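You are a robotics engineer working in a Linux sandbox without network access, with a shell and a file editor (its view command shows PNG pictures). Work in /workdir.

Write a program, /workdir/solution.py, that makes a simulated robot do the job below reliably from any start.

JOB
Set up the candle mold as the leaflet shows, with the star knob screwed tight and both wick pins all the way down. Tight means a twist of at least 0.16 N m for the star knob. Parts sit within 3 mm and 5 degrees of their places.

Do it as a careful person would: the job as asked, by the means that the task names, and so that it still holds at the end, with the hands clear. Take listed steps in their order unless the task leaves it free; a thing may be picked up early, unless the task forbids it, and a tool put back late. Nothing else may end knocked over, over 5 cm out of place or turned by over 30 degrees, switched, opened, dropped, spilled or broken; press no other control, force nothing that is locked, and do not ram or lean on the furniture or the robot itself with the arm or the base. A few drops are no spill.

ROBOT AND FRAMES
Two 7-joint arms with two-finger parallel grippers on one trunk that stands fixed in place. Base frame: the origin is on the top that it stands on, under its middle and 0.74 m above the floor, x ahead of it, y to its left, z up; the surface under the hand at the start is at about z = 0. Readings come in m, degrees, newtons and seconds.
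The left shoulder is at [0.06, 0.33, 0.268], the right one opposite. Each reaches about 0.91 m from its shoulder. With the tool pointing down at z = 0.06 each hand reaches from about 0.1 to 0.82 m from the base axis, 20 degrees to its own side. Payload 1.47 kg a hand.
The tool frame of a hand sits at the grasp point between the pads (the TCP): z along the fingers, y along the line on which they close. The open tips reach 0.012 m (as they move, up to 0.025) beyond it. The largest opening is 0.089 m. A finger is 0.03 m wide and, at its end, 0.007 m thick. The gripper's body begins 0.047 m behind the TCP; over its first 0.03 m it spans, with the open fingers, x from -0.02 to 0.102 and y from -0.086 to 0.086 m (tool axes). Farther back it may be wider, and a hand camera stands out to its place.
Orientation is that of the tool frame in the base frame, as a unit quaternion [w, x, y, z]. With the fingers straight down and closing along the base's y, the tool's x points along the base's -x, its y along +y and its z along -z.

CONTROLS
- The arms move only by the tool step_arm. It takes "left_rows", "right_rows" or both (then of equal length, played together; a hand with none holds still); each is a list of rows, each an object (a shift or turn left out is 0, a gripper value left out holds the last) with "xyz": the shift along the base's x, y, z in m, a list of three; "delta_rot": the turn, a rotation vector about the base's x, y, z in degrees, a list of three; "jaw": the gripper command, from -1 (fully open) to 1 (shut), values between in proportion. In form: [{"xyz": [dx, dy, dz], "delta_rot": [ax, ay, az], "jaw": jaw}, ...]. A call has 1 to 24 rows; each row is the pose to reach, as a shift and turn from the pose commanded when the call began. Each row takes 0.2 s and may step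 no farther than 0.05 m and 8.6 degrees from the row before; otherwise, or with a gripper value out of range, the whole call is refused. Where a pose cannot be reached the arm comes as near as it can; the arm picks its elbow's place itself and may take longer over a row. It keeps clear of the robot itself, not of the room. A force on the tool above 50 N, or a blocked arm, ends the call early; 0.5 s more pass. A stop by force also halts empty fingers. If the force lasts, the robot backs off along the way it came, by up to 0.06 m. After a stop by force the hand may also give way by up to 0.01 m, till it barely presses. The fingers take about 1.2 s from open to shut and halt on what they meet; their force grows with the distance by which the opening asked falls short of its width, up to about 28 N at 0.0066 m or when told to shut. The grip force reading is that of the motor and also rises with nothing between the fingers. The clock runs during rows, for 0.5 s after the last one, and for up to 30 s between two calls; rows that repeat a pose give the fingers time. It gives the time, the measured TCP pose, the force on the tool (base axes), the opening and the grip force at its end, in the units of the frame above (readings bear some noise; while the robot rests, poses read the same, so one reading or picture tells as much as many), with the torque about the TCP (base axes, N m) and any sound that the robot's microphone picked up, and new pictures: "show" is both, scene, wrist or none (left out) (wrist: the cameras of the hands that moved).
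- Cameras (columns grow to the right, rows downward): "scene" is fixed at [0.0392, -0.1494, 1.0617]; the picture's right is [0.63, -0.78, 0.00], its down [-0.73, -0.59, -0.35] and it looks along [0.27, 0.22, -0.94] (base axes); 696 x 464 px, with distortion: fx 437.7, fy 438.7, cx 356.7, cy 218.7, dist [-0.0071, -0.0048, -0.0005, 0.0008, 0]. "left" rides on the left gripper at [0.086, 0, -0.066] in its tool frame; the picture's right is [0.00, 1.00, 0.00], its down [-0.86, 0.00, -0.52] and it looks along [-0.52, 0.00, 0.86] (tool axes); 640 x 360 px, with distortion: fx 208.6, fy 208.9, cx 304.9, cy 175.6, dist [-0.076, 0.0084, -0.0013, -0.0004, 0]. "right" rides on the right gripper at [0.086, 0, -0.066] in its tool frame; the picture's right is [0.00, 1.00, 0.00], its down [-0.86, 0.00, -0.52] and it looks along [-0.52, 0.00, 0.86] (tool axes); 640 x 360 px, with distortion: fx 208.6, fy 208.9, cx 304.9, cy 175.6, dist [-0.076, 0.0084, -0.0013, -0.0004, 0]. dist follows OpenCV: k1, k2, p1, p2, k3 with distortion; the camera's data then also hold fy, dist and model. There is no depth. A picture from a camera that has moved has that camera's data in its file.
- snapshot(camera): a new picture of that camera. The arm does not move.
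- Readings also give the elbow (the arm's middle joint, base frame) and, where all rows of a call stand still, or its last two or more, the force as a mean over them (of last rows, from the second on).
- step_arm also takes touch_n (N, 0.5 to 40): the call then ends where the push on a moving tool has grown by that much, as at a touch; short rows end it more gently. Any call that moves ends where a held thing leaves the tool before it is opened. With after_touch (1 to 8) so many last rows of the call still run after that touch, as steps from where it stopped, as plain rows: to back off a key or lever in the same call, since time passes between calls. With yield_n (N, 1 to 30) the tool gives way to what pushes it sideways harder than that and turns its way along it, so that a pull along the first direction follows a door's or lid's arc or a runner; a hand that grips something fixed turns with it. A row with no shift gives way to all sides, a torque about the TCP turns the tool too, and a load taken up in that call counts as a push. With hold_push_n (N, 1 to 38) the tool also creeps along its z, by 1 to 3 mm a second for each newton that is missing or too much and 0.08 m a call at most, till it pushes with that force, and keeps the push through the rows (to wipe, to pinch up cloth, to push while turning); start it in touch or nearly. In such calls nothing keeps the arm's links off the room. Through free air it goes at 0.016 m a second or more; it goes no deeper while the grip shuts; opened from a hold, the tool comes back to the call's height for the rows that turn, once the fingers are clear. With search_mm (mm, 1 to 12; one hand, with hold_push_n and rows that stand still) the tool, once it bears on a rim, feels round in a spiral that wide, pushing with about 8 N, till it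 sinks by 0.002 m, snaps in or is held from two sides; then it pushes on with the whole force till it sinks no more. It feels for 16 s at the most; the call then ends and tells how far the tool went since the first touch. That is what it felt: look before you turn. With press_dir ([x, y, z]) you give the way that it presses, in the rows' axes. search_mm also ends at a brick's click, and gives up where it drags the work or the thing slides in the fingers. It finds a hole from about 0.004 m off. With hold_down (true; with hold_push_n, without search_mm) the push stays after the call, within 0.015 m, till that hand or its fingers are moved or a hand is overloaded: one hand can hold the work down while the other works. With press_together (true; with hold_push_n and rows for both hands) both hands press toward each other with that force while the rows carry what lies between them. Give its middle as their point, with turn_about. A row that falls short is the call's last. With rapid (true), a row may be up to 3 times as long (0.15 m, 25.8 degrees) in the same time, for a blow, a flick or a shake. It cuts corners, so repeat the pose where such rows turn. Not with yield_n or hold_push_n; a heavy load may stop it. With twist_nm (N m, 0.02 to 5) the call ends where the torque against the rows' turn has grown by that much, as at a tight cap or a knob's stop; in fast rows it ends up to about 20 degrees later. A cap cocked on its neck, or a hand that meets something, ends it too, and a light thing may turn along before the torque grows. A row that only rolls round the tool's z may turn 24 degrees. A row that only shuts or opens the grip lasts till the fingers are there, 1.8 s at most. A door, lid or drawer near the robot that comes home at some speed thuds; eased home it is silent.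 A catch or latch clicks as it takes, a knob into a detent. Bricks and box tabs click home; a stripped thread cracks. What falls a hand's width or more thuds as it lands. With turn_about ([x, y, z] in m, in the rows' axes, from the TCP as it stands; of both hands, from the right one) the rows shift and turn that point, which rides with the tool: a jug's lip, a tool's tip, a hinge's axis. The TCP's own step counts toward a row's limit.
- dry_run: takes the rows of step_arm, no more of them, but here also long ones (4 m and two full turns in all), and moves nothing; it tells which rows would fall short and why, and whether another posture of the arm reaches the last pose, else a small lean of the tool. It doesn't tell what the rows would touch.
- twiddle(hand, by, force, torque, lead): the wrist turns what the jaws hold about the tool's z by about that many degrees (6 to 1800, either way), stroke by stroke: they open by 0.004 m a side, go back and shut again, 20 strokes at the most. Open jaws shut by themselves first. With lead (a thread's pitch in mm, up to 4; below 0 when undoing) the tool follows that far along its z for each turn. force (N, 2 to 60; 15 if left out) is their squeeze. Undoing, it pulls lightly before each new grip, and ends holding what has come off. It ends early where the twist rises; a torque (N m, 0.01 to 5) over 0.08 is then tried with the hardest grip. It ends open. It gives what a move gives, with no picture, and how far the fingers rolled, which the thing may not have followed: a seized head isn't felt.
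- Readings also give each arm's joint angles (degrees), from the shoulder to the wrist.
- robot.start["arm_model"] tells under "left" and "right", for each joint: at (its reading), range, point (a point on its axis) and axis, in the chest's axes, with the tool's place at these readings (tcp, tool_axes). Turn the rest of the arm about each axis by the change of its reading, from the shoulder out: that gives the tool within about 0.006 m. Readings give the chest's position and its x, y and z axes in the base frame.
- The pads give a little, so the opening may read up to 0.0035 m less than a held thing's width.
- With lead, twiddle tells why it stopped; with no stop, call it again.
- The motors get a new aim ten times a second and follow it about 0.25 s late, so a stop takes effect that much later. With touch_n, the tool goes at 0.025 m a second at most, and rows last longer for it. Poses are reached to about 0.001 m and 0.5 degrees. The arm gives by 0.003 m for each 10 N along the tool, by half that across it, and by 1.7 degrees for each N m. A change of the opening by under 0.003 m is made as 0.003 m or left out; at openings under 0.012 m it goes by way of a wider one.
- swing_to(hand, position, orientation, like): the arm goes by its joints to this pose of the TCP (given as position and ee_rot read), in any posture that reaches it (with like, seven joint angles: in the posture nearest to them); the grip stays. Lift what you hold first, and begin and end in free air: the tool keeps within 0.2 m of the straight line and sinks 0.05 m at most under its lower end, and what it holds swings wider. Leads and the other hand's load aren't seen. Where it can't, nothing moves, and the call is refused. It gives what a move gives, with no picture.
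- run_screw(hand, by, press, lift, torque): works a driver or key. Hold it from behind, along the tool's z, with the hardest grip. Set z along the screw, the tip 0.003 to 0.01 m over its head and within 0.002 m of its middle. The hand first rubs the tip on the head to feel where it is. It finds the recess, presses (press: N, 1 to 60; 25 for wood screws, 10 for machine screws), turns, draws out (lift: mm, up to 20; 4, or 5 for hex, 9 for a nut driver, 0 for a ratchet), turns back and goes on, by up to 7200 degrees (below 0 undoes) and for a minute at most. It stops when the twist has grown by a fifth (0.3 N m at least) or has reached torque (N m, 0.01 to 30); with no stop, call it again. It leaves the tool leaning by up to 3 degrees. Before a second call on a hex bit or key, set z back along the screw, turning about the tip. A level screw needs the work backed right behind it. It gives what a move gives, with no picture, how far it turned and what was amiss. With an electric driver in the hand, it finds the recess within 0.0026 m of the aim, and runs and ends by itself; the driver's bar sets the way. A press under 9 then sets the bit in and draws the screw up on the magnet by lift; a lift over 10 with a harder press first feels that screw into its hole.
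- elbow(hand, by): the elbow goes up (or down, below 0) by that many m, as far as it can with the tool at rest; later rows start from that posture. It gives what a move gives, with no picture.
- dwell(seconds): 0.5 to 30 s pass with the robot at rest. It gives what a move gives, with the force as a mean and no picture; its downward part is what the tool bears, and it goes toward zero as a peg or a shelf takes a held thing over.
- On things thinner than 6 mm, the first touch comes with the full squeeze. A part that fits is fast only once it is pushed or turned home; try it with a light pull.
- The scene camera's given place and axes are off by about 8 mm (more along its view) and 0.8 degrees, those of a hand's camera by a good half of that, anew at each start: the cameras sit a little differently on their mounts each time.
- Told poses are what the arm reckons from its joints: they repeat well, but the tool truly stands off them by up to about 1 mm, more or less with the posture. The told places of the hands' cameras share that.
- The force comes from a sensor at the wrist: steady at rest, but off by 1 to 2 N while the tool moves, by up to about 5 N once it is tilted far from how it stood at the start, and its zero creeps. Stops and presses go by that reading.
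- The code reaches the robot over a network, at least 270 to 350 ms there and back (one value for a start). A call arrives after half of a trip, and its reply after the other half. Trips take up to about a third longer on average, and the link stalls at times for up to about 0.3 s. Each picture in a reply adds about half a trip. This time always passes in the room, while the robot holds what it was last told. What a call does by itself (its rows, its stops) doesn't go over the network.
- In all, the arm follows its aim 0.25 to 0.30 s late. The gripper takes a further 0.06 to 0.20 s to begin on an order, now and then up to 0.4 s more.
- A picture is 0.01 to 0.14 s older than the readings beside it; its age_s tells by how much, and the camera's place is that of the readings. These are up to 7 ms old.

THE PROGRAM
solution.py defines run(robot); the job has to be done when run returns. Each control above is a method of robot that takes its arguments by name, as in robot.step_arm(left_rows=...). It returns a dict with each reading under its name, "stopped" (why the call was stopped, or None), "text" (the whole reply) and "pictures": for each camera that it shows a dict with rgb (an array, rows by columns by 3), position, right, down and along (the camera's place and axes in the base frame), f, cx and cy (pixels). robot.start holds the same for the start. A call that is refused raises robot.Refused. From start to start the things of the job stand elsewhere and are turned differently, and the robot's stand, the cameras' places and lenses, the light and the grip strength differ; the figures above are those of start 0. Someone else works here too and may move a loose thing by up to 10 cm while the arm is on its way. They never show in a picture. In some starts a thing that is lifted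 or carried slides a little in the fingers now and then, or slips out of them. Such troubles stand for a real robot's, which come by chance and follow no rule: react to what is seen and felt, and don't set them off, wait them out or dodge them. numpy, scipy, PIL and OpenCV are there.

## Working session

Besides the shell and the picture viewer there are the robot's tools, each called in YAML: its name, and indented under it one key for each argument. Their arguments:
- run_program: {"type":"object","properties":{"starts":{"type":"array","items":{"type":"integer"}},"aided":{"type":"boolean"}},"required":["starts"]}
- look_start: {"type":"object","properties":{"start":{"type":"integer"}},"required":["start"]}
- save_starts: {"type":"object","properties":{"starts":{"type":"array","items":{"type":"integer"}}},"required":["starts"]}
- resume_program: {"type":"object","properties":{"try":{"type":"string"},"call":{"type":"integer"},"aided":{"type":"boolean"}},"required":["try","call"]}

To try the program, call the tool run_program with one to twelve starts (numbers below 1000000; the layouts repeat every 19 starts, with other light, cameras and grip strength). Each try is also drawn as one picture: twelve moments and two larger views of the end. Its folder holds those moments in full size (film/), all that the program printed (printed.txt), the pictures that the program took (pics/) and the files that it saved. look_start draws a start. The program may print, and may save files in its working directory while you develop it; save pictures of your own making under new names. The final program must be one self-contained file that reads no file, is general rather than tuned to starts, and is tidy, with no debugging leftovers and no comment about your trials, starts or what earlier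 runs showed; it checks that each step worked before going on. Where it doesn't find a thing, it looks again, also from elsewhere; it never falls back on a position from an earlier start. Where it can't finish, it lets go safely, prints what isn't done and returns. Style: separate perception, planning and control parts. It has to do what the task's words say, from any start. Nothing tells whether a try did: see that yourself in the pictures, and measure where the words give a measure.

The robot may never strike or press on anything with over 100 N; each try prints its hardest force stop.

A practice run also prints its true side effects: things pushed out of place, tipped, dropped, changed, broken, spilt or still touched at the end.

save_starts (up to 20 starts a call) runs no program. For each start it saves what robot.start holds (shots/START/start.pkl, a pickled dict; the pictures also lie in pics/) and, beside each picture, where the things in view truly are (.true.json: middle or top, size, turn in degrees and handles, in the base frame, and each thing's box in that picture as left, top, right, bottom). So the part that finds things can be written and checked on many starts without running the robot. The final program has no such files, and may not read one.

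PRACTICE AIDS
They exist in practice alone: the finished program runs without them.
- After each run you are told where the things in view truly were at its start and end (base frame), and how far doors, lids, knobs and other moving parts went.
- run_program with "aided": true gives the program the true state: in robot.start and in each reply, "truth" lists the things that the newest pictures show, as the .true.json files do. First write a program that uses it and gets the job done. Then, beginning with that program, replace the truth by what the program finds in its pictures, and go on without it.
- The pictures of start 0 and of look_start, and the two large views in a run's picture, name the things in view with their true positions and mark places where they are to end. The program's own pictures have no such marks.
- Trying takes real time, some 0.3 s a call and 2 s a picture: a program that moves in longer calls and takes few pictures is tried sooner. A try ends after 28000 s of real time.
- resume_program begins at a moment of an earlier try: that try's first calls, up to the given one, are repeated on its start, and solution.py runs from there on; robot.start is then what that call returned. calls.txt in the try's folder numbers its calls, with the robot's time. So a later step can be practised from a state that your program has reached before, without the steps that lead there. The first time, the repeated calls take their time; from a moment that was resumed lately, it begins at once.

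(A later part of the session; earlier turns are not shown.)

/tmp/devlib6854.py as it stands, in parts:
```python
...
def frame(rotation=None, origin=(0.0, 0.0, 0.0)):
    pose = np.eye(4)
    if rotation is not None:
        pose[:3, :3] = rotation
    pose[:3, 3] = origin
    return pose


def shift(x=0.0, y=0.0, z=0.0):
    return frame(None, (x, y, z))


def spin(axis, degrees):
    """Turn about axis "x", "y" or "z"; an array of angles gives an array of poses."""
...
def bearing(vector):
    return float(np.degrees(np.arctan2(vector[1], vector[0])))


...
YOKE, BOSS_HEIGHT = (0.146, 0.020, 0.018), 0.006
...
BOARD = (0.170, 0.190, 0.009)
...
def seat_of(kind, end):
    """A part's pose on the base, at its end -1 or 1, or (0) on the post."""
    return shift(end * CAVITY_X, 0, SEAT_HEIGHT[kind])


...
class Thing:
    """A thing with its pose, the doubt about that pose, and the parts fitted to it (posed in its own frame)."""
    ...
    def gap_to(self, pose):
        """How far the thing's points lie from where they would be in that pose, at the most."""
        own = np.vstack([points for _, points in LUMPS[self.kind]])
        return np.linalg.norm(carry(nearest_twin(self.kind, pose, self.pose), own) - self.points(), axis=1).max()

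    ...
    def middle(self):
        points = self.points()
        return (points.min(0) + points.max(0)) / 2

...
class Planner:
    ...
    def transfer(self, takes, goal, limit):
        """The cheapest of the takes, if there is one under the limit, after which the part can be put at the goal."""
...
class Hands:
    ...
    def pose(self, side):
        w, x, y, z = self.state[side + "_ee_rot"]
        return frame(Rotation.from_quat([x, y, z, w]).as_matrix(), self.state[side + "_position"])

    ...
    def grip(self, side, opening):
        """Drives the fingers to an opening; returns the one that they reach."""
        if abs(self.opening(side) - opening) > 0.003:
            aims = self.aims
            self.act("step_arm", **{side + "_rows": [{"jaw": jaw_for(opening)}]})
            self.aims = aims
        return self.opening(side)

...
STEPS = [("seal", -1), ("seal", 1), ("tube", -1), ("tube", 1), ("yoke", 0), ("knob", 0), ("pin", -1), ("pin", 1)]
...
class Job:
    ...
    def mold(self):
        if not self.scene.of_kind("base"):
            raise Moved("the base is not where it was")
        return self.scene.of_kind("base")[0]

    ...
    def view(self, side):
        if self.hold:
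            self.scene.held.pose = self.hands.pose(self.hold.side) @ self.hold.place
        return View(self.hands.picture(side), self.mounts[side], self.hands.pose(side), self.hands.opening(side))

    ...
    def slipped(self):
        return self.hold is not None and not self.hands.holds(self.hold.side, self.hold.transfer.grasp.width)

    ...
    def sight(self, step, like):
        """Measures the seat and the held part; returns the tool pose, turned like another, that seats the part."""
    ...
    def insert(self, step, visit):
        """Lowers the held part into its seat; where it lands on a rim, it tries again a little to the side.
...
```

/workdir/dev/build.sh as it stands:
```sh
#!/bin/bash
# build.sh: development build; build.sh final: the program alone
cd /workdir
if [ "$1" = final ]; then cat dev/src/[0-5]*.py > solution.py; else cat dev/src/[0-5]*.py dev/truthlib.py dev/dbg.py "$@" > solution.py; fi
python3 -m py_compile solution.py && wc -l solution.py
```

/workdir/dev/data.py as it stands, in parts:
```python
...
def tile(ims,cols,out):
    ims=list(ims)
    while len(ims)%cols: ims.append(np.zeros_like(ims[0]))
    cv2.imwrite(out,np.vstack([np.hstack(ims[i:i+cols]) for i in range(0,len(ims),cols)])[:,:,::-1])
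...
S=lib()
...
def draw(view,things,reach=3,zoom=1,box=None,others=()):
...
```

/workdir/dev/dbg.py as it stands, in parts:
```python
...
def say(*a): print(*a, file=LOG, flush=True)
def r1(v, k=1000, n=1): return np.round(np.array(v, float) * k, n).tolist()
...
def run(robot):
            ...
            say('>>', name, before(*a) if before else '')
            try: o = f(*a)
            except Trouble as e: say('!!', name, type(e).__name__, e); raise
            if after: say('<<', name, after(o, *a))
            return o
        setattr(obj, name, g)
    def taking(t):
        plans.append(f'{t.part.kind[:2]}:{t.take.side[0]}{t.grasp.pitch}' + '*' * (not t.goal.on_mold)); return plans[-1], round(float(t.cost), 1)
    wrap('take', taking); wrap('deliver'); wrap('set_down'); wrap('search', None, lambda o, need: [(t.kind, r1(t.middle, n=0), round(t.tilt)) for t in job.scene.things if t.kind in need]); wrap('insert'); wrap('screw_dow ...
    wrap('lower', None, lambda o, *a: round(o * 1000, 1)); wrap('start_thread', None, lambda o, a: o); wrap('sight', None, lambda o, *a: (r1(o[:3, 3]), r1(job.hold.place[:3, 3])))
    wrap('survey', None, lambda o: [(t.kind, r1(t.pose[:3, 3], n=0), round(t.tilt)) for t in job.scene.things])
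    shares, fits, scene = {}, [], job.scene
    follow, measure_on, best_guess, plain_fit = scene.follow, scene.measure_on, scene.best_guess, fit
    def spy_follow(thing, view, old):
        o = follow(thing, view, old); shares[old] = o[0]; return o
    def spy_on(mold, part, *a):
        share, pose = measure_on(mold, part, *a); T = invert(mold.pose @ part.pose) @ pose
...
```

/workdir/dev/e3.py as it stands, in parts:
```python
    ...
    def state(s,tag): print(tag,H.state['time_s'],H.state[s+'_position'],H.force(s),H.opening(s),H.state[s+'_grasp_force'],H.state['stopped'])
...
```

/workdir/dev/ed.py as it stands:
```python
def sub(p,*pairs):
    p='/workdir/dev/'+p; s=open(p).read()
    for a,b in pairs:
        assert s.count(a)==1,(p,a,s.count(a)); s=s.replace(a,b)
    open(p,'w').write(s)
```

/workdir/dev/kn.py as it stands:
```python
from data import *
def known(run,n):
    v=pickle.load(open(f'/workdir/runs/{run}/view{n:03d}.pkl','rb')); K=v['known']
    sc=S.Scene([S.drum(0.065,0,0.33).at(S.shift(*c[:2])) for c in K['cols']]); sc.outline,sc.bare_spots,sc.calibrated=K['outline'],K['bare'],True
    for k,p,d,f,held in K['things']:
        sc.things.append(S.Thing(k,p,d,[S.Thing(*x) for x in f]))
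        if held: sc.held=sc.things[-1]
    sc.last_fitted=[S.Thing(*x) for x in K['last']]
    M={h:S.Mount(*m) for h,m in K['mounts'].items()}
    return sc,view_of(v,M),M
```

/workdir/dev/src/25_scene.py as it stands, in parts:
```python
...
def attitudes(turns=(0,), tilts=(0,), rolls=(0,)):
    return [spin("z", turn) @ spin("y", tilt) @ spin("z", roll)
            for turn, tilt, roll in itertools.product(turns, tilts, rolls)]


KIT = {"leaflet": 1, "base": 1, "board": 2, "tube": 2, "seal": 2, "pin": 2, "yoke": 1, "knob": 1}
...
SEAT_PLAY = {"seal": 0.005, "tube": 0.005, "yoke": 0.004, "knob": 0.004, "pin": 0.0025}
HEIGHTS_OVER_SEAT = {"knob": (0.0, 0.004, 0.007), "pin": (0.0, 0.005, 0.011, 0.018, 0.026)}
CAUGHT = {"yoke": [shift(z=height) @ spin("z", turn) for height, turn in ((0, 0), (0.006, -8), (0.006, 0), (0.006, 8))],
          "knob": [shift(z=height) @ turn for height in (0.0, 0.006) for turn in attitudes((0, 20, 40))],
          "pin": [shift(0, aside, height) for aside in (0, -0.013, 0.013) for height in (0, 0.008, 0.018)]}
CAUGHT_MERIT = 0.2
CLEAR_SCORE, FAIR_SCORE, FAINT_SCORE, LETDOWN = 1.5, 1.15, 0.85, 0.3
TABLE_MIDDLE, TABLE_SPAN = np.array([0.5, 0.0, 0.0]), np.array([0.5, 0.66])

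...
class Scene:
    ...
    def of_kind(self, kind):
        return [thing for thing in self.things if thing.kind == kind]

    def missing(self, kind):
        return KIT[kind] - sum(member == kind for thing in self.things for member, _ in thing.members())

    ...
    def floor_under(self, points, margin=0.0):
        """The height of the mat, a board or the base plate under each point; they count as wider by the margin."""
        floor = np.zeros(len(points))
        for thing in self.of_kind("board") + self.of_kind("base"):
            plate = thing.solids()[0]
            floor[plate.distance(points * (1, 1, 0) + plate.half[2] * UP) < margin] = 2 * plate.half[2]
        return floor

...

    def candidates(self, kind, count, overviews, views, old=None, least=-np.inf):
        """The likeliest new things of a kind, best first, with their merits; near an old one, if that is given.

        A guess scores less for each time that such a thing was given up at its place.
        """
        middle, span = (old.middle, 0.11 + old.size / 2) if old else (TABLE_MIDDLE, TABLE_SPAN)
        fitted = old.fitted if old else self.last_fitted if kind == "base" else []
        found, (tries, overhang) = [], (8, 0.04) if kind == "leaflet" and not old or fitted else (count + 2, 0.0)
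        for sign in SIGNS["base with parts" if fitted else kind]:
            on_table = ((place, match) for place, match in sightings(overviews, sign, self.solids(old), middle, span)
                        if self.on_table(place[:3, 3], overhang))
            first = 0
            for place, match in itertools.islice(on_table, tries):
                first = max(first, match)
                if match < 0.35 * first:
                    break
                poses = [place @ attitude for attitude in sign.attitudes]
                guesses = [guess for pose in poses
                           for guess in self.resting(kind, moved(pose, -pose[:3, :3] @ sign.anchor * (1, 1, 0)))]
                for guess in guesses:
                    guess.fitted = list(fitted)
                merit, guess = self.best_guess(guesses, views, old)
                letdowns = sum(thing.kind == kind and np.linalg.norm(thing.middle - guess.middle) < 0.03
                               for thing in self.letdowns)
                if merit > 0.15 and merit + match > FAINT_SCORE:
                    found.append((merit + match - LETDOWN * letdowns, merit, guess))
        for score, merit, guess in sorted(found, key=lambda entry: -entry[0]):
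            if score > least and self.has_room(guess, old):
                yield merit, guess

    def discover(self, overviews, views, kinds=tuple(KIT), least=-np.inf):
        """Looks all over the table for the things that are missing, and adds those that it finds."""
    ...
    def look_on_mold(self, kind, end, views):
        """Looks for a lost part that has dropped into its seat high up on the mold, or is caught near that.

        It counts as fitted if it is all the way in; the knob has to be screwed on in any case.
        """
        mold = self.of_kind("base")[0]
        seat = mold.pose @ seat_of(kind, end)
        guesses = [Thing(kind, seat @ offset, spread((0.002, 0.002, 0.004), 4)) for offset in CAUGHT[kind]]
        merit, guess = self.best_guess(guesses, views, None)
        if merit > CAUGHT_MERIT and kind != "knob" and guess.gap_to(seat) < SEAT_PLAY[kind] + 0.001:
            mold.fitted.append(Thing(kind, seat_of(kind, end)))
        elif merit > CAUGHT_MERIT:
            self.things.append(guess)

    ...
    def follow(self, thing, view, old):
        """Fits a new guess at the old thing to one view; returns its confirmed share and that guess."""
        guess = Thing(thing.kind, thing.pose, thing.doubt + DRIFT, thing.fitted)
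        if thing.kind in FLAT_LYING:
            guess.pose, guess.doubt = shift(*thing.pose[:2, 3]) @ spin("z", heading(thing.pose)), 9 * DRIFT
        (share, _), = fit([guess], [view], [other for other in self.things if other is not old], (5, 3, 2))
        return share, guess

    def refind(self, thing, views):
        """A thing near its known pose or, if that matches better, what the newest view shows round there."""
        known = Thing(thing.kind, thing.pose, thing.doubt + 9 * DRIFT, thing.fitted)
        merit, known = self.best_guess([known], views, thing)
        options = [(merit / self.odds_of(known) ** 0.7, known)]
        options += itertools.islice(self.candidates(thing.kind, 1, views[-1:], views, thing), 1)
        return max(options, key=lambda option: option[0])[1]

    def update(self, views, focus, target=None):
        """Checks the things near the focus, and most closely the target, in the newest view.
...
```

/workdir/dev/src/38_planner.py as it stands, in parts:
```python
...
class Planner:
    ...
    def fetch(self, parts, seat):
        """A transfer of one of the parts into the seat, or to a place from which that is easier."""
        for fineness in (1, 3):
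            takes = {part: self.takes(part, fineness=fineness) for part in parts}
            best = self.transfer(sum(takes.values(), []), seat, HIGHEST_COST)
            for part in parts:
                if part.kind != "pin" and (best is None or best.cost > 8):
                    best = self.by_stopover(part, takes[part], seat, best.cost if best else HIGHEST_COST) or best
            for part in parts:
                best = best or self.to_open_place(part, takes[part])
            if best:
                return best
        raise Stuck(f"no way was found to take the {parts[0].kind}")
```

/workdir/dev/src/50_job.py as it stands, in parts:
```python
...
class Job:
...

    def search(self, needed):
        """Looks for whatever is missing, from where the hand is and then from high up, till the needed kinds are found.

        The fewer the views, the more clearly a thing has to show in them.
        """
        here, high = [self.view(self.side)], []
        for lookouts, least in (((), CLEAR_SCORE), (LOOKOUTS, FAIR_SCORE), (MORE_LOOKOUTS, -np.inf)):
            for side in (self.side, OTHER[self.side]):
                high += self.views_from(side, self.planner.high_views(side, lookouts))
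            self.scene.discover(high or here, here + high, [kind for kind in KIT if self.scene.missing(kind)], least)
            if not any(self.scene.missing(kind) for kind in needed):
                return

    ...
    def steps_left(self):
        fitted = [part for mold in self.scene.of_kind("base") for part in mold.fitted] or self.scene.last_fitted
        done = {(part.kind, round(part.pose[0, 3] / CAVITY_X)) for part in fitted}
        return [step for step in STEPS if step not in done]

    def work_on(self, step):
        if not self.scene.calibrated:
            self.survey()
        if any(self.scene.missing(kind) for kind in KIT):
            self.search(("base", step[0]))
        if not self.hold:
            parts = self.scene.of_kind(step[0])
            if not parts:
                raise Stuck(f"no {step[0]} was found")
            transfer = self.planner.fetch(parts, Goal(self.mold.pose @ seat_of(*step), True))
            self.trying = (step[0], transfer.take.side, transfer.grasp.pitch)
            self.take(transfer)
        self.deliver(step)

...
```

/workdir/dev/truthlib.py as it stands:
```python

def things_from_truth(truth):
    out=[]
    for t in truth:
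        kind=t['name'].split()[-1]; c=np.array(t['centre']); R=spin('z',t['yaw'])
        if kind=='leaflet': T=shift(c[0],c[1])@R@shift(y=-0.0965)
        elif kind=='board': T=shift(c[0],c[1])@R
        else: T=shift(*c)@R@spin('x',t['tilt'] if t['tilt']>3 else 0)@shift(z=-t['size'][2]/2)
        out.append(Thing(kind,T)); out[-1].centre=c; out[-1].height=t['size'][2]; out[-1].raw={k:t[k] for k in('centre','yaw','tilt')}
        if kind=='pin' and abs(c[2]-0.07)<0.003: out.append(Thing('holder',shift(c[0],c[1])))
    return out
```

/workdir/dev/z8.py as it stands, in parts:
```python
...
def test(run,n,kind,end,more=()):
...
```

```bash
cd /workdir/dev; cat > z9.py <<'E'
from z8 import *
for run in sorted(r.split('/')[-1] for r in glob.glob('/workdir/runs/040_*')):
    try: L=open(f'/workdir/runs/{run}/log.txt').read()
    except: continue
    for m in re.finditer(r'>> search \n   c\d+ view(\d+)',L):
        n=int(m.group(1)); sc,w,M=known(run,n)
        if not sc.of_kind('base'): continue
        done={(f.kind,round(f.pose[0,3]/S.CAVITY_X)) for f in sc.of_kind('base')[0].fitted}
        if ('tube',1) not in done: continue
        if n>90 or run.endswith('181') and n>53 or run.endswith('171') and n>73: continue
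        for step in S.STEPS[4:]:
            print('FITTED' if step in done else 'open  ',end=' '); test(run,n,*step)
            if step not in done: break
E
OMP_NUM_THREADS=1 python3 z9.py; cat > /tmp/b.py <<'E'
import sys; sys.path.insert(0,'/workdir/dev')
from kn import *
ims=[]
for n in (80,81):
    sc,w,M=known('040_start182',n); mold=sc.of_kind('base')[0]
    pin=S.Thing('pin',mold.pose@S.seat_of('pin',-1))
    ims.append(draw(w,[pin,mold],zoom=3,box=(pin.middle+0.04*S.UP,150,110)))
tile(ims,2,'/tmp/b.png')
E
OMP_NUM_THREADS=1 python3 /tmp/b.py
```

```text
FITTED 040_start171 61 () yoke 0 merit 0.31 gap 1.5 [-0.4 -0.5 -0.6] tilt 0.3
FITTED 040_start171 61 () knob 0 merit 0.40 gap 7.2 [-1.1  0.2  0. ] tilt 1.4
open   040_start171 61 () pin -1 merit 0.08 gap 22.4 [ 0. 13. 18.] tilt 0.2
FITTED 040_start171 73 () yoke 0 merit 0.20 gap 3.5 [-0.1 -0.   1. ] tilt 1.9
FITTED 040_start171 73 () knob 0 merit 0.46 gap 5.6 [ 0.4 -0.2 -0.3] tilt 1.2
FITTED 040_start171 73 () pin -1 merit 0.59 gap 1.5 [ 0.2 -0.2 -1.4] tilt 0.3
open   040_start171 73 () pin 1 merit 0.56 gap 1.1 [ 0.6  0.4 -0.9] tilt 0.3
open   040_start173 47 () yoke 0 merit 0.00 gap 0.0 [0. 0. 0.] tilt 0.1
open   040_start173 51 () yoke 0 merit 0.00 gap 0.0 [0. 0. 0.] tilt 0.1
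FITTED 040_start173 78 () yoke 0 merit 0.40 gap 1.9 [ 0.5 -0.4  0.7] tilt 0.9
FITTED 040_start173 78 () knob 0 merit 0.51 gap 8.4 [-0.4 -0.5 -1.2] tilt 1.5
FITTED 040_start173 78 () pin -1 merit 0.48 gap 1.3 [ 0.1  0.9 -1. ] tilt 0.8
open   040_start173 78 () pin 1 merit 0.04 gap 22.6 [ -0.3 -13.6  17.9] tilt 1.6
open   040_start175 38 () yoke 0 merit 0.00 gap 0.0 [0. 0. 0.] tilt 0.0
FITTED 040_start175 55 () yoke 0 merit 0.32 gap 1.3 [-0.2 -0.1 -0. ] tilt 0.9
FITTED 040_start175 55 () knob 0 merit 0.43 gap 3.9 [ 0.3  0.  -0.4] tilt 0.8
open   040_start175 55 () pin -1 merit 0.57 gap 1.9 [-1.7 -0.  -0.9] tilt 1.1
FITTED 040_start175 64 () yoke 0 merit 0.53 gap 0.9 [ 0.5 -0.1  0.7] tilt 0.0
FITTED 040_start175 64 () knob 0 merit 0.52 gap 4.3 [ 0.3 -0.5 -0.1] tilt 1.3
open   040_start175 64 () pin -1 merit 0.59 gap 0.5 [0.  0.1 0.1] tilt 0.3
FITTED 040_start175 73 () yoke 0 merit 0.14 gap 2.2 [-0.7 -0.4  1.1] tilt 0.5
FITTED 040_start175 73 () knob 0 merit 0.52 gap 4.2 [0.2 0.1 0.2] tilt 1.6
open   040_start175 73 () pin -1 merit 0.55 gap 2.5 [-1.8 -1.8  0. ] tilt 1.6
FITTED 040_start175 82 () yoke 0 merit 0.48 gap 1.3 [-0.2 -0.5  0.5] tilt 0.1
FITTED 040_start175 82 () knob 0 merit 0.51 gap 4.4 [ 0.8 -0.3 -0.5] tilt 0.5
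open   040_start175 82 () pin -1 merit 0.00 gap 15.3 [  0. -13.   8.] tilt 0.1
FITTED 040_start177 64 () yoke 0 merit 0.45 gap 1.2 [ 0.4  0.6 -0.4] tilt 0.7
open   040_start177 64 () knob 0 merit 0.02 gap 3.5 [-0.3 -1.4 -2.9] tilt 0.4
FITTED 040_start178 56 () yoke 0 merit 0.55 gap 0.8 [0.7 0.2 0.1] tilt 0.1
open   040_start178 56 () knob 0 merit 0.15 gap 8.4 [ 0.2 -1.7 -2.3] tilt 0.5
FITTED 040_start179 58 () yoke 0 merit 0.17 gap 1.6 [ 0.3 -0.2 -1.1] tilt 0.3
FITTED 040_start179 58 () knob 0 merit 0.46 gap 0.5 [-0.2 -0.3 -0.2] tilt 0.3
open   040_start179 58 () pin -1 merit 0.04 gap 22.2 [  0.1 -13.   18. ] tilt 0.4
FITTED 040_start180 49 () yoke 0 merit 0.53 gap 1.2 [-0.8 -0.2  0.7] tilt 0.1
open   040_start180 49 () knob 0 merit 0.03 gap 12.2 [ 1.5 -3.9  7.6] tilt 0.9
FITTED 040_start180 59 () yoke 0 merit 0.46 gap 1.5 [-1.   0.5  0.8] tilt 0.2
open   040_start180 59 () knob 0 merit 0.01 gap 12.5 [ 0.5 -0.6 10.5] tilt 0.3
open   040_start181 53 () yoke 0 merit 0.36 gap 2.7 [-1.5 -0.1 -1.8] tilt 0.4
open   040_start182 38 () yoke 0 merit 0.00 gap 0.0 [0. 0. 0.] tilt 0.1
FITTED 040_start182 59 () yoke 0 merit 0.37 gap 1.3 [-0.1 -0.7 -0.9] tilt 1.1
FITTED 040_start182 59 () knob 0 merit 0.44 gap 4.7 [ 1.   0.6 -0.3] tilt 1.5
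open   040_start182 59 () pin -1 merit 0.06 gap 22.1 [ 0.1 12.8 18. ] tilt 0.8
FITTED 040_start182 74 () yoke 0 merit 0.28 gap 0.8 [0.1 0.1 0.3] tilt 1.3
FITTED 040_start182 74 () knob 0 merit 0.50 gap 4.3 [ 0.4 -0.3 -0.4] tilt 1.2
FITTED 040_start182 74 () pin -1 merit 0.39 gap 4.7 [ 2.1  0.5 -1.8] tilt 2.9
open   040_start182 74 () pin 1 merit 0.00 gap 15.3 [  0. -13.   8.] tilt 0.1
FITTED 040_start182 81 () yoke 0 merit 0.15 gap 2.6 [-0.2 -0.1 -0.8] tilt 1.4
FITTED 040_start182 81 () knob 0 merit 0.30 gap 7.9 [ 0.5 -0.9 -1.7] tilt 1.9
FITTED 040_start182 81 () pin -1 merit 0.06 gap 22.2 [-0.1 13.5 17.6] tilt 2.5
open   040_start182 81 () pin 1 merit 0.40 gap 0.6 [ 0.6  0.1 -0.3] tilt 0.5
FITTED 040_start182 86 () yoke 0 merit 0.17 gap 1.4 [ 0.2 -0.1 -0. ] tilt 1.1
FITTED 040_start182 86 () knob 0 merit 0.42 gap 7.0 [ 0.4 -1.4  2.7] tilt 1.6
FITTED 040_start182 86 () pin -1 merit 0.28 gap 27.3 [ -1.5 -17.6  20.8] tilt 6.7
open   040_start182 86 () pin 1 merit 0.34 gap 1.2 [1.1 0.4 0. ] tilt 0.8
```

View /tmp/b.png

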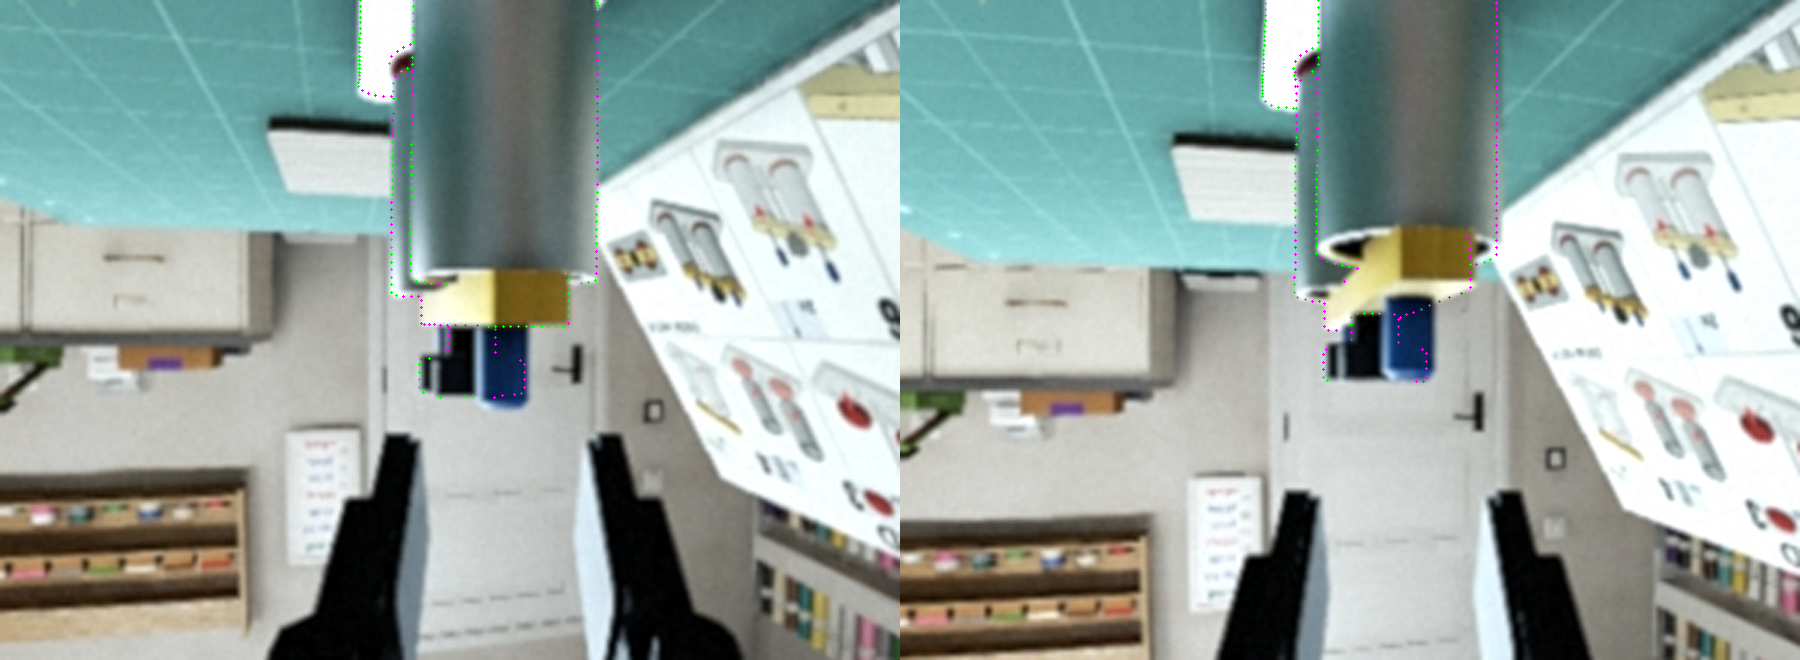

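```bash
cd /workdir/dev; cat > /tmp/e2.py <<'E'
import sys; sys.path.insert(0,'/workdir/dev')
from ed import sub
sub('src/25_scene.py',
('''CAUGHT = {"yoke": [shift(z=height) @ spin("z", turn) for height, turn in ((0, 0), (0.006, -8), (0.006, 0), (0.006, 8))],
          "knob": [shift(z=height) @ turn for height in (0.0, 0.006) for turn in attitudes((0, 20, 40))],
          "pin": [shift(0, aside, height) for aside in (0, -0.013, 0.013) for height in (0, 0.008, 0.018)]}
CAUGHT_MERIT = 0.2
CLEAR_SCORE, FAIR_SCORE, FAINT_SCORE, LETDOWN = 1.5, 1.15, 0.85, 0.3
''','''
# Where a part that falls over its seat may be caught, in the seat's frame.
CAUGHT = {"yoke": [frame()] + [shift(z=BOSS_HEIGHT) @ turn for turn in attitudes((-10, 0, 10))],
          "knob": [shift(z=height) @ turn for height in (0.0, 0.006) for turn in attitudes((0, 20, 40))],
          "pin": [shift(0, aside, height) for aside in (0, -0.013, 0.013) for height in (0, 0.008, 0.018)]}
CLEAR_SCORE, FAIR_SCORE, FAINT_SCORE, CAUGHT_SCORE, LETDOWN = 1.5, 1.15, 0.85, 0.25, 0.3
'''),
('''    def candidates(self, kind, count, overviews, views, old=None, least=-np.inf):
        """The likeliest new things of a kind, best first, with their merits; near an old one, if that is given.

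        A guess scores less for each time that such a thing was given up at its place.
        """
''','''    def distrust(self, guess):
        """What a guess loses from its score for the times that such a thing was given up at its place."""
        return LETDOWN * sum(thing.kind == guess.kind and np.linalg.norm(thing.middle - guess.middle) < 0.03
                             for thing in self.letdowns)

    def candidates(self, kind, count, overviews, views, old=None, least=-np.inf):
        """The likeliest new things of a kind, best first, with their merits; near an old one, if that is given."""
'''),
('''                letdowns = sum(thing.kind == kind and np.linalg.norm(thing.middle - guess.middle) < 0.03
                               for thing in self.letdowns)
''',''),
('''merit + match - LETDOWN * letdowns,''','''merit + match - self.distrust(guess),'''),
('''        seat = mold.pose @ seat_of(kind, end)
        guesses = [Thing(kind, seat @ offset''','''        self.update(views[:1], mold.middle)
        seat = mold.pose @ seat_of(kind, end)
        guesses = [Thing(kind, seat @ offset'''),
('''        if merit > CAUGHT_MERIT and kind != "knob" and guess.gap_to(seat) < SEAT_PLAY[kind] + 0.001:
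            mold.fitted.append(Thing(kind, seat_of(kind, end)))
        elif merit > CAUGHT_MERIT:
''','''        if merit > CAUGHT_SCORE and kind != "knob" and guess.gap_to(seat) < SEAT_PLAY[kind] + 0.001:
            mold.fitted.append(Thing(kind, seat_of(kind, end)))
        elif merit - self.distrust(guess) / 2 > CAUGHT_SCORE:
'''))
sub('src/50_job.py',
('''    def search(self, needed):
        """Looks for whatever is missing, from where the hand is and then from high up, till the needed kinds are found.
''','''    def search(self, step):
        """Looks for whatever is missing, from where the hand is and then from high up, till the step can go on.
'''),
('''        here, high = [self.view(self.side)], []
''','''        scene, here, high = self.scene, [self.view(self.side)], []
'''),
('''            self.scene.discover(high or here, here + high, [kind for kind in KIT if self.scene.missing(kind)], least)
            if not any(self.scene.missing(kind) for kind in needed):
''','''            if step[0] in CAUGHT and scene.missing(step[0]) and not scene.missing("base") and not self.hold:
                scene.look_on_mold(*step, here + high)
            scene.discover(high or here, here + high, [kind for kind in KIT if scene.missing(kind)], least)
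            if not scene.missing("base") and not scene.missing(step[0]):
'''),
('''            self.search(("base", step[0]))
        if not self.hold:
''','''            self.search(step)
        if step not in self.steps_left():
            return
        if not self.hold:
'''))
sub('src/38_planner.py',
('''        """A transfer of one of the parts into the seat, or to a place from which that is easier."""
''','''        """A transfer of one of the parts into the seat, or to a place from which that is easier.

        A part that has fallen onto the mold comes first.
        """
        parts = [part for part in parts if self.scene.floor_under(part.middle[None])[0] > BOARD[2]] or parts
'''))
sub('dbg.py',('''if t.kind in need]''','''if t.kind in ('base', need[0])] + [job.steps_left()[:1]]'''))
E
python3 /tmp/e2.py; cat > z10.py <<'E'
from kn import *
import re,time
def show(p): return None if p is None else ((p.middle*1000).round().tolist(), round(p.tilt), round(S.bearing(p.pose[:3,2])))
for run in sorted(r.split('/')[-1] for r in glob.glob('/workdir/runs/040_*')):
    try: L=open(f'/workdir/runs/{run}/log.txt').read()
    except: continue
    ns=[int(m.group(1)) for m in re.finditer(r'>> search \n   c\d+ view(\d+)',L)]
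    for n in ns:
        sc,w,M=known(run,n)
        if not sc.missing('pin') or n>80: continue
        print(run,n,'search',[(round(m,2),show(g)) for m,g in sc.candidates('pin',1,[w],[w])])
    for m in re.finditer(r'>> look_at \n   c\d+ view(\d+)\n(<< look_at \(.pin.|!! look_at Moved things at the pin)',L):
        n=int(m.group(1)); sc,w,M=known(run,n)
        if n>80: continue
        tool=w.given[:3,3]; pin=min(sc.of_kind('pin'),key=lambda p:np.linalg.norm(p.middle-tool))
        b=show(pin); t=time.time(); g=sc.refind(pin,[w]); sh,g=sc.follow(g,w,pin)
        print('   ',run,n,b,'->',show(g),'%.2f %.1fs'%(sh,time.time()-t))
E
OMP_NUM_THREADS=1 python3 z10.py; grep -n "search" mock1.py
```

```text
040_start171 61 search [(np.float64(0.87), ([270.0, 277.0, 70.0], 0, 163)), (np.float64(0.33), ([291.0, 250.0, 28.0], 61, 171)), (np.float64(0.36), ([253.0, 197.0, 16.0], 87, 114)), (np.float64(0.18), ([102.0, 53.0, 70.0], 0, 10))]
040_start171 73 search [(np.float64(0.59), ([265.0, 80.0, 70.0], 0, 8))]
040_start171 74 search [(np.float64(0.59), ([265.0, 80.0, 70.0], 0, 8))]
    040_start171 58 ([274.0, 280.0, 70.0], 0, 13) -> ([273.0, 282.0, 70.0], 0, -47) 0.82 1.1s
    040_start171 59 ([273.0, 282.0, 70.0], 0, -47) -> ([274.0, 282.0, 70.0], 0, -54) 0.78 1.4s
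    040_start171 62 ([271.0, -81.0, 69.0], 1, -27) -> ([269.0, -81.0, 69.0], 1, -38) 0.76 0.9s
    040_start171 63 ([269.0, -81.0, 69.0], 1, -38) -> ([269.0, -80.0, 69.0], 1, -44) 0.79 1.3s
    040_start171 68 ([270.0, 278.0, 70.0], 0, -159) -> ([270.0, 278.0, 70.0], 0, 155) 0.81 1.3s
    040_start171 69 ([270.0, 278.0, 70.0], 0, 155) -> ([270.0, 277.0, 70.0], 0, -142) 0.78 1.5s
040_start173 78 search []
    040_start173 69 ([318.0, -27.0, 68.0], 1, 125) -> ([319.0, -27.0, 70.0], 0, -140) 0.80 0.8s
    040_start173 70 ([319.0, -27.0, 70.0], 0, -140) -> ([319.0, -28.0, 70.0], 0, -144) 0.79 0.8s
    040_start173 75 ([680.0, -26.0, 69.0], 1, -63) -> ([681.0, -25.0, 69.0], 1, -59) 0.60 1.2s
    040_start173 76 ([681.0, -25.0, 69.0], 1, -59) -> ([681.0, -25.0, 69.0], 1, -55) 0.66 0.9s
040_start175 55 search [(np.float64(0.53), ([435.0, -39.0, 70.0], 0, 56))]
040_start175 64 search [(np.float64(0.46), ([378.0, 4.0, 40.0], 69, 148)), (np.float64(0.44), ([467.0, -204.0, 7.0], 86, 29)), (np.float64(0.54), ([226.0, 48.0, 6.0], 86, 32)), (np.float64(0.33), ([483.0, -195.0, 28.0], 64, 30))]
040_start175 73 search [(np.float64(0.49), ([457.0, -199.0, 7.0], 87, 127)), (np.float64(0.61), ([454.0, 45.0, 7.0], 87, -23)), (np.float64(0.32), ([447.0, -185.0, 28.0], 63, 126)), (np.float64(0.44), ([517.0, -7.0, 28.0], 62, 158))]
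    040_start175 51 ([319.0, -27.0, 70.0], 1, 131) -> ([319.0, -27.0, 70.0], 0, 60) 0.86 0.8s
    040_start175 52 ([319.0, -27.0, 70.0], 0, 60) -> ([319.0, -27.0, 70.0], 0, -142) 0.81 0.8s
    040_start175 56 ([682.0, -29.0, 69.0], 1, -75) -> ([681.0, -28.0, 69.0], 1, -65) 0.73 0.5s
    040_start175 57 ([681.0, -28.0, 69.0], 1, -65) -> ([681.0, -30.0, 69.0], 1, -54) 0.77 0.7s
    040_start175 61 ([435.0, -39.0, 70.0], 0, 56) -> ([425.0, -32.0, 70.0], 0, -5) 0.84 1.1s
    040_start175 62 ([483.0, -195.0, 6.0], 86, 29) -> ([482.0, -194.0, 6.0], 86, 27) 0.52 0.6s
    040_start175 69 ([435.0, -39.0, 70.0], 0, 56) -> ([424.0, -30.0, 70.0], 0, -111) 0.79 1.3s
    040_start175 70 ([466.0, -204.0, 7.0], 88, 29) -> ([467.0, -205.0, 7.0], 88, 29) 0.52 0.6s
    040_start175 78 ([435.0, -39.0, 70.0], 0, 56) -> ([442.0, -35.0, 70.0], 0, 127) 0.69 1.1s
    040_start175 79 ([435.0, -39.0, 70.0], 0, 56) -> ([441.0, -177.0, 27.0], 65, 128) 0.33 0.6s
    040_start176 67 ([679.0, 27.0, 70.0], 1, -65) -> ([681.0, 25.0, 70.0], 1, -67) 0.83 1.0s
    040_start176 68 ([681.0, 25.0, 70.0], 1, -67) -> ([680.0, 27.0, 70.0], 1, -69) 0.84 1.3s
    040_start176 73 ([318.0, 27.0, 69.0], 1, -78) -> ([318.0, 28.0, 69.0], 1, -79) 0.74 0.8s
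    040_start176 74 ([318.0, 28.0, 69.0], 1, -79) -> ([318.0, 27.0, 69.0], 1, -78) 0.76 0.7s
    040_start177 76 ([318.0, -26.0, 70.0], 1, 132) -> ([319.0, -26.0, 70.0], 0, 46) 0.85 0.7s
    040_start177 77 ([319.0, -26.0, 70.0], 0, 46) -> ([319.0, -26.0, 70.0], 0, 53) 0.82 0.7s
    040_start178 72 ([274.0, 282.0, 70.0], 0, 27) -> ([274.0, 280.0, 70.0], 0, -57) 0.82 0.9s
    040_start178 73 ([274.0, 280.0, 70.0], 0, -57) -> ([274.0, 281.0, 70.0], 0, 52) 0.83 0.8s
    040_start178 78 ([272.0, -85.0, 69.0], 1, -134) -> ([270.0, -82.0, 69.0], 1, -136) 0.79 0.9s
    040_start178 79 ([270.0, -82.0, 69.0], 1, -136) -> ([270.0, -81.0, 69.0], 1, -137) 0.81 0.8s
040_start179 58 search [(np.float64(0.57), ([256.0, -143.0, 37.0], 65, -102))]
    040_start179 55 ([274.0, 281.0, 70.0], 0, 6) -> ([274.0, 281.0, 70.0], 0, 6) 0.82 0.6s
    040_start179 56 ([274.0, 281.0, 70.0], 0, 6) -> ([275.0, 281.0, 70.0], 0, 3) 0.78 0.6s
    040_start179 63 ([270.0, -82.0, 71.0], 1, -156) -> ([270.0, -81.0, 70.0], 0, -65) 0.72 0.8s
    040_start179 64 ([270.0, -81.0, 70.0], 0, -65) -> ([271.0, -82.0, 70.0], 0, -67) 0.79 1.1s
    040_start179 69 ([509.0, 292.0, 7.0], 87, 121) -> ([506.0, 291.0, 6.0], 86, 122) 0.49 0.5s
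    040_start179 70 ([506.0, 291.0, 6.0], 86, 122) -> ([506.0, 290.0, 7.0], 87, 122) 0.55 0.5s
    040_start180 75 ([318.0, -27.0, 69.0], 1, 134) -> ([319.0, -28.0, 70.0], 0, -165) 0.82 0.7s
    040_start180 76 ([319.0, -28.0, 70.0], 0, -165) -> ([319.0, -28.0, 70.0], 0, 108) 0.83 0.8s
040_start182 59 search [(np.float64(0.54), ([291.0, -45.0, 37.0], 62, 53)), (np.float64(0.54), ([287.0, -38.0, 16.0], 87, 62)), (np.float64(0.39), ([329.0, -36.0, 70.0], 0, 31))]
040_start182 74 search [(np.float64(0.59), ([453.0, -226.0, 7.0], 87, 125)), (np.float64(0.38), ([445.0, -214.0, 28.0], 68, 125))]
    040_start182 56 ([319.0, -28.0, 69.0], 1, 123) -> ([318.0, -28.0, 69.0], 1, 119) 0.84 0.8s
    040_start182 57 ([318.0, -28.0, 69.0], 1, 119) -> ([318.0, -28.0, 69.0], 1, 117) 0.84 0.9s
    040_start182 60 ([679.0, -31.0, 69.0], 1, -65) -> ([682.0, -29.0, 70.0], 0, 22) 0.72 0.9s
    040_start182 61 ([682.0, -29.0, 70.0], 0, 22) -> ([682.0, -30.0, 70.0], 0, 16) 0.69 1.0s
    040_start182 66 ([287.0, -38.0, 16.0], 87, 62) -> ([291.0, -44.0, 37.0], 62, 52) 0.62 0.5s
    040_start182 67 ([319.0, -2.0, 70.0], 0, 64) -> ([295.0, -34.0, 16.0], 87, 56) 0.56 0.5s
    040_start182 68 ([295.0, -34.0, 16.0], 87, 56) -> ([290.0, -45.0, 37.0], 62, 52) 0.69 0.6s
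    040_start182 69 ([270.0, -70.0, 16.0], 87, 52) -> ([291.0, -44.0, 38.0], 62, 51) 0.64 0.6s
    040_start182 70 ([285.0, -49.0, 16.0], 87, 53) -> ([293.0, -44.0, 38.0], 61, 53) 0.66 0.6s
    040_start182 71 ([284.0, -50.0, 16.0], 87, 53) -> ([294.0, -44.0, 40.0], 62, 53) 0.67 0.6s
    040_start182 75 ([453.0, -226.0, 7.0], 87, 125) -> ([451.0, -227.0, 7.0], 87, 125) 0.54 0.5s
    040_start182 76 ([451.0, -227.0, 7.0], 87, 125) -> ([451.0, -227.0, 7.0], 87, 125) 0.58 0.5s
```

```bash
cd /workdir/dev; cat > /tmp/b.py <<'E'
import sys; sys.path.insert(0,'/workdir/dev')
from kn import *
sc,w,M=known('040_start179',58)
for least in (1.5,1.15,-9): print(least,[(m,g.middle) for m,g in sc.candidates('pin',1,[w],[w],least=least)])
m,g=next(sc.candidates('pin',1,[w],[w])); print([p.middle for p in sc.of_kind('pin')])
tile([draw(w,[g],zoom=4,box=(g.middle,100,80),others=sc.things),draw(w,sc.of_kind('pin'),zoom=4,box=(g.middle,100,80),others=sc.things)],2,'/tmp/b.png')
E
OMP_NUM_THREADS=1 python3 /tmp/b.py; grep -n -A22 "## DROP pin" ../runs/040_start179/log.txt | cut -c1-200
```

```text
1.5 []
1.15 []
-9 [(np.float64(0.5745340936340827), array([ 0.2561, -0.1433,  0.0371]))]
[array([ 0.2702, -0.0818,  0.0711])]
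405:## DROP pin [274.7, 280.8, 268.9]
406-   c210 t568 step_ r 1x jaw=0.28  -> [274.8, 280.8, 268.9] F[0.2, 0.3, 0.7] Tz-0.01 op31.6/0 
407-   c211 t570 step_ r 1x jaw=1.0  -> [274.8, 280.8, 268.8] F[0.1, 0.3, 0.7] Tz0.0 op0.0/22 
408-   c212 view57
409->> check_hold 
410-!! check_hold Moved the pin slipped out
411-!! take Moved the pin slipped out
412-   c213 t572 step_ r 1x jaw=0.28  -> [274.8, 280.8, 268.8] F[0.1, 0.2, 0.7] Tz0.0 op32.0/0 
413->> search 
414-   c214 view58
415-   c215 t576 swing r   -> [319.6, -200.3, 379.8] F[-0.3, 0.6, 0.1] Tz-0.02 op32.0/0 
416-   c216 view59
417-   c217 t579 swing r   -> [499.7, 0.3, 380.2] F[0.4, 0.5, 0.3] Tz0.01 op32.0/0 
418-   c218 view60
419-   c219 t581 swing r   -> [465.0, -263.0, 425.5] F[0.5, 0.0, 0.4] Tz-0.01 op32.0/0 
420-   c220 t584 swing r   -> [200.8, -600.0, 400.2] F[0.5, 0.3, 0.7] Tz0.0 op32.0/0 
421-   c221 t587 swing l   -> [320.3, 199.6, 380.0] F[0.4, -0.1, 0.2] Tz-0.02 op49.9/0 
422-   c222 view61
423-   c223 t590 swing l   -> [500.0, -0.5, 379.9] F[0.4, -0.1, -0.3] Tz0.0 op49.9/0 
424-   c224 view62
425-<< search [('base', [253.0, 121.0, 67.0], 0), ('pin', [270.0, -82.0, 71.0], 1), ('pin', [509.0, 292.0, 7.0], 87)]
426->> fetch 
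427-<< fetch 89
```

View /tmp/b.png

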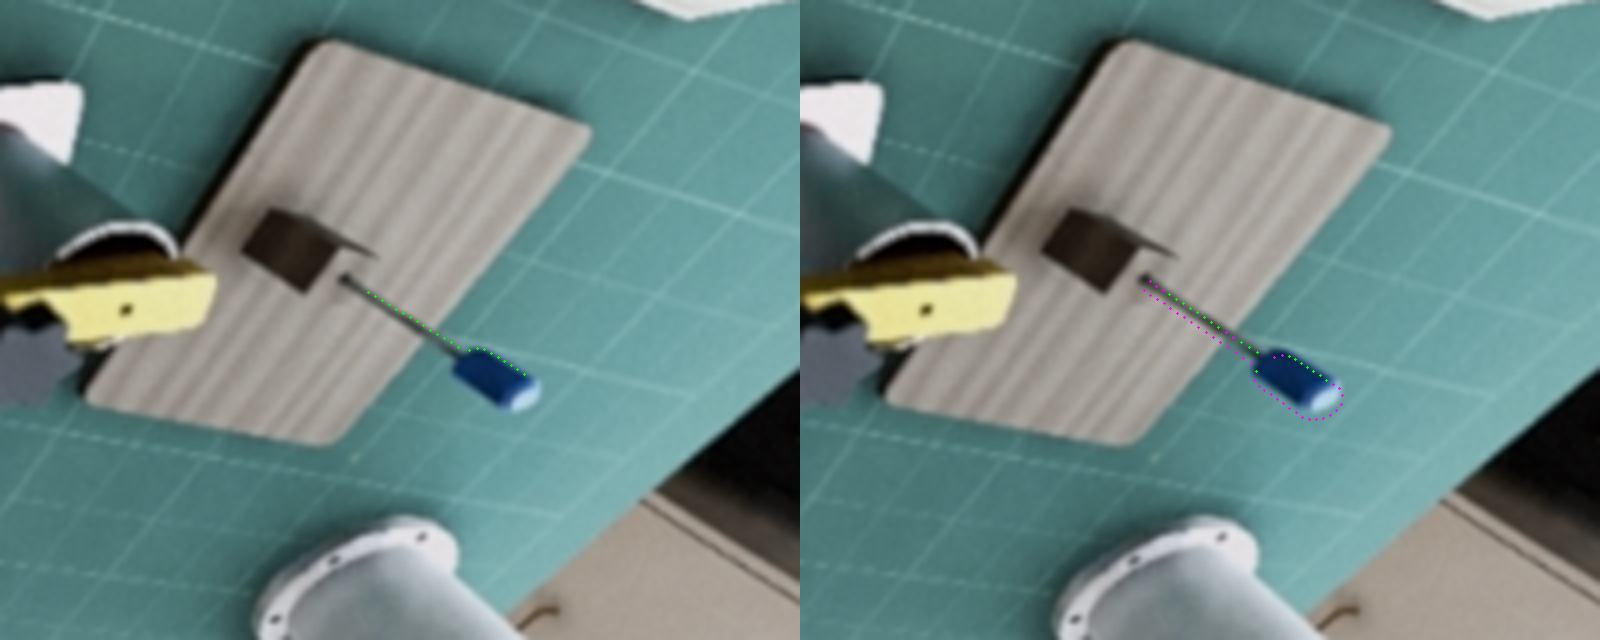

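```bash
cd /workdir/dev; cat > x_drop2.py <<'E'


# ---- practice only: lets parts fall over their seats, to try the recovery
def prepare(job, spy):
    rng = np.random.default_rng(int(abs(job.hands.state['left_position'][0] * 1e4 + job.hands.state['right_position'][1] * 1e7)) + int(spy.start['pictures']['left']['rgb'].sum()))
    steps = [STEPS[i] for i in [4, 5, rng.choice([6, 7])] if rng.random() < 0.8]
    todo = {step: int(rng.choice([1, 1, 2])) for step in steps}
    print('drops', {f'{k}{e}': v for (k, e), v in todo.items()})
    seen = Counter(); sight = job.sight
    def new_sight(step, like):
        seen[step] += 1
        if todo.get(step) == seen[step] and not job.slipped():
            side = job.hold.side; say('## DROP', job.scene.held.kind, r1(job.hands.pose(side)[:3, 3]))
            job.hands.grip(side, job.hold.transfer.grasp.wide); job.hands.grip(side, 0)
        return sight(step, like)
    job.sight = new_sight
E
export OMP_NUM_THREADS=1; (timeout 500 python3 mock1.py 14:tube.drop90 2>&1 | tail -5); ./build.sh dev/x_drop2.py
```

```text
== 14:tube.drop90
   [dropped at [0.29 0.47 0.  ] ]
At the tube: the right arm was stopped on its way: the thing left the hand.
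The mold is set up.
   se:l0(3) se:r-30(7) tu:r10(1) tu:l-30(5) tu:r-30(5) yo:r0(3) kn:l0(1) pi:l0(1) pi:r0(1) | se0.4 se0.1 tu0.1 tu0.1 yo0.1 kn0.1 pi0.6 pi0.6 | seated 8 sim 517 pics 66 cpu 89
2372 solution.py
```

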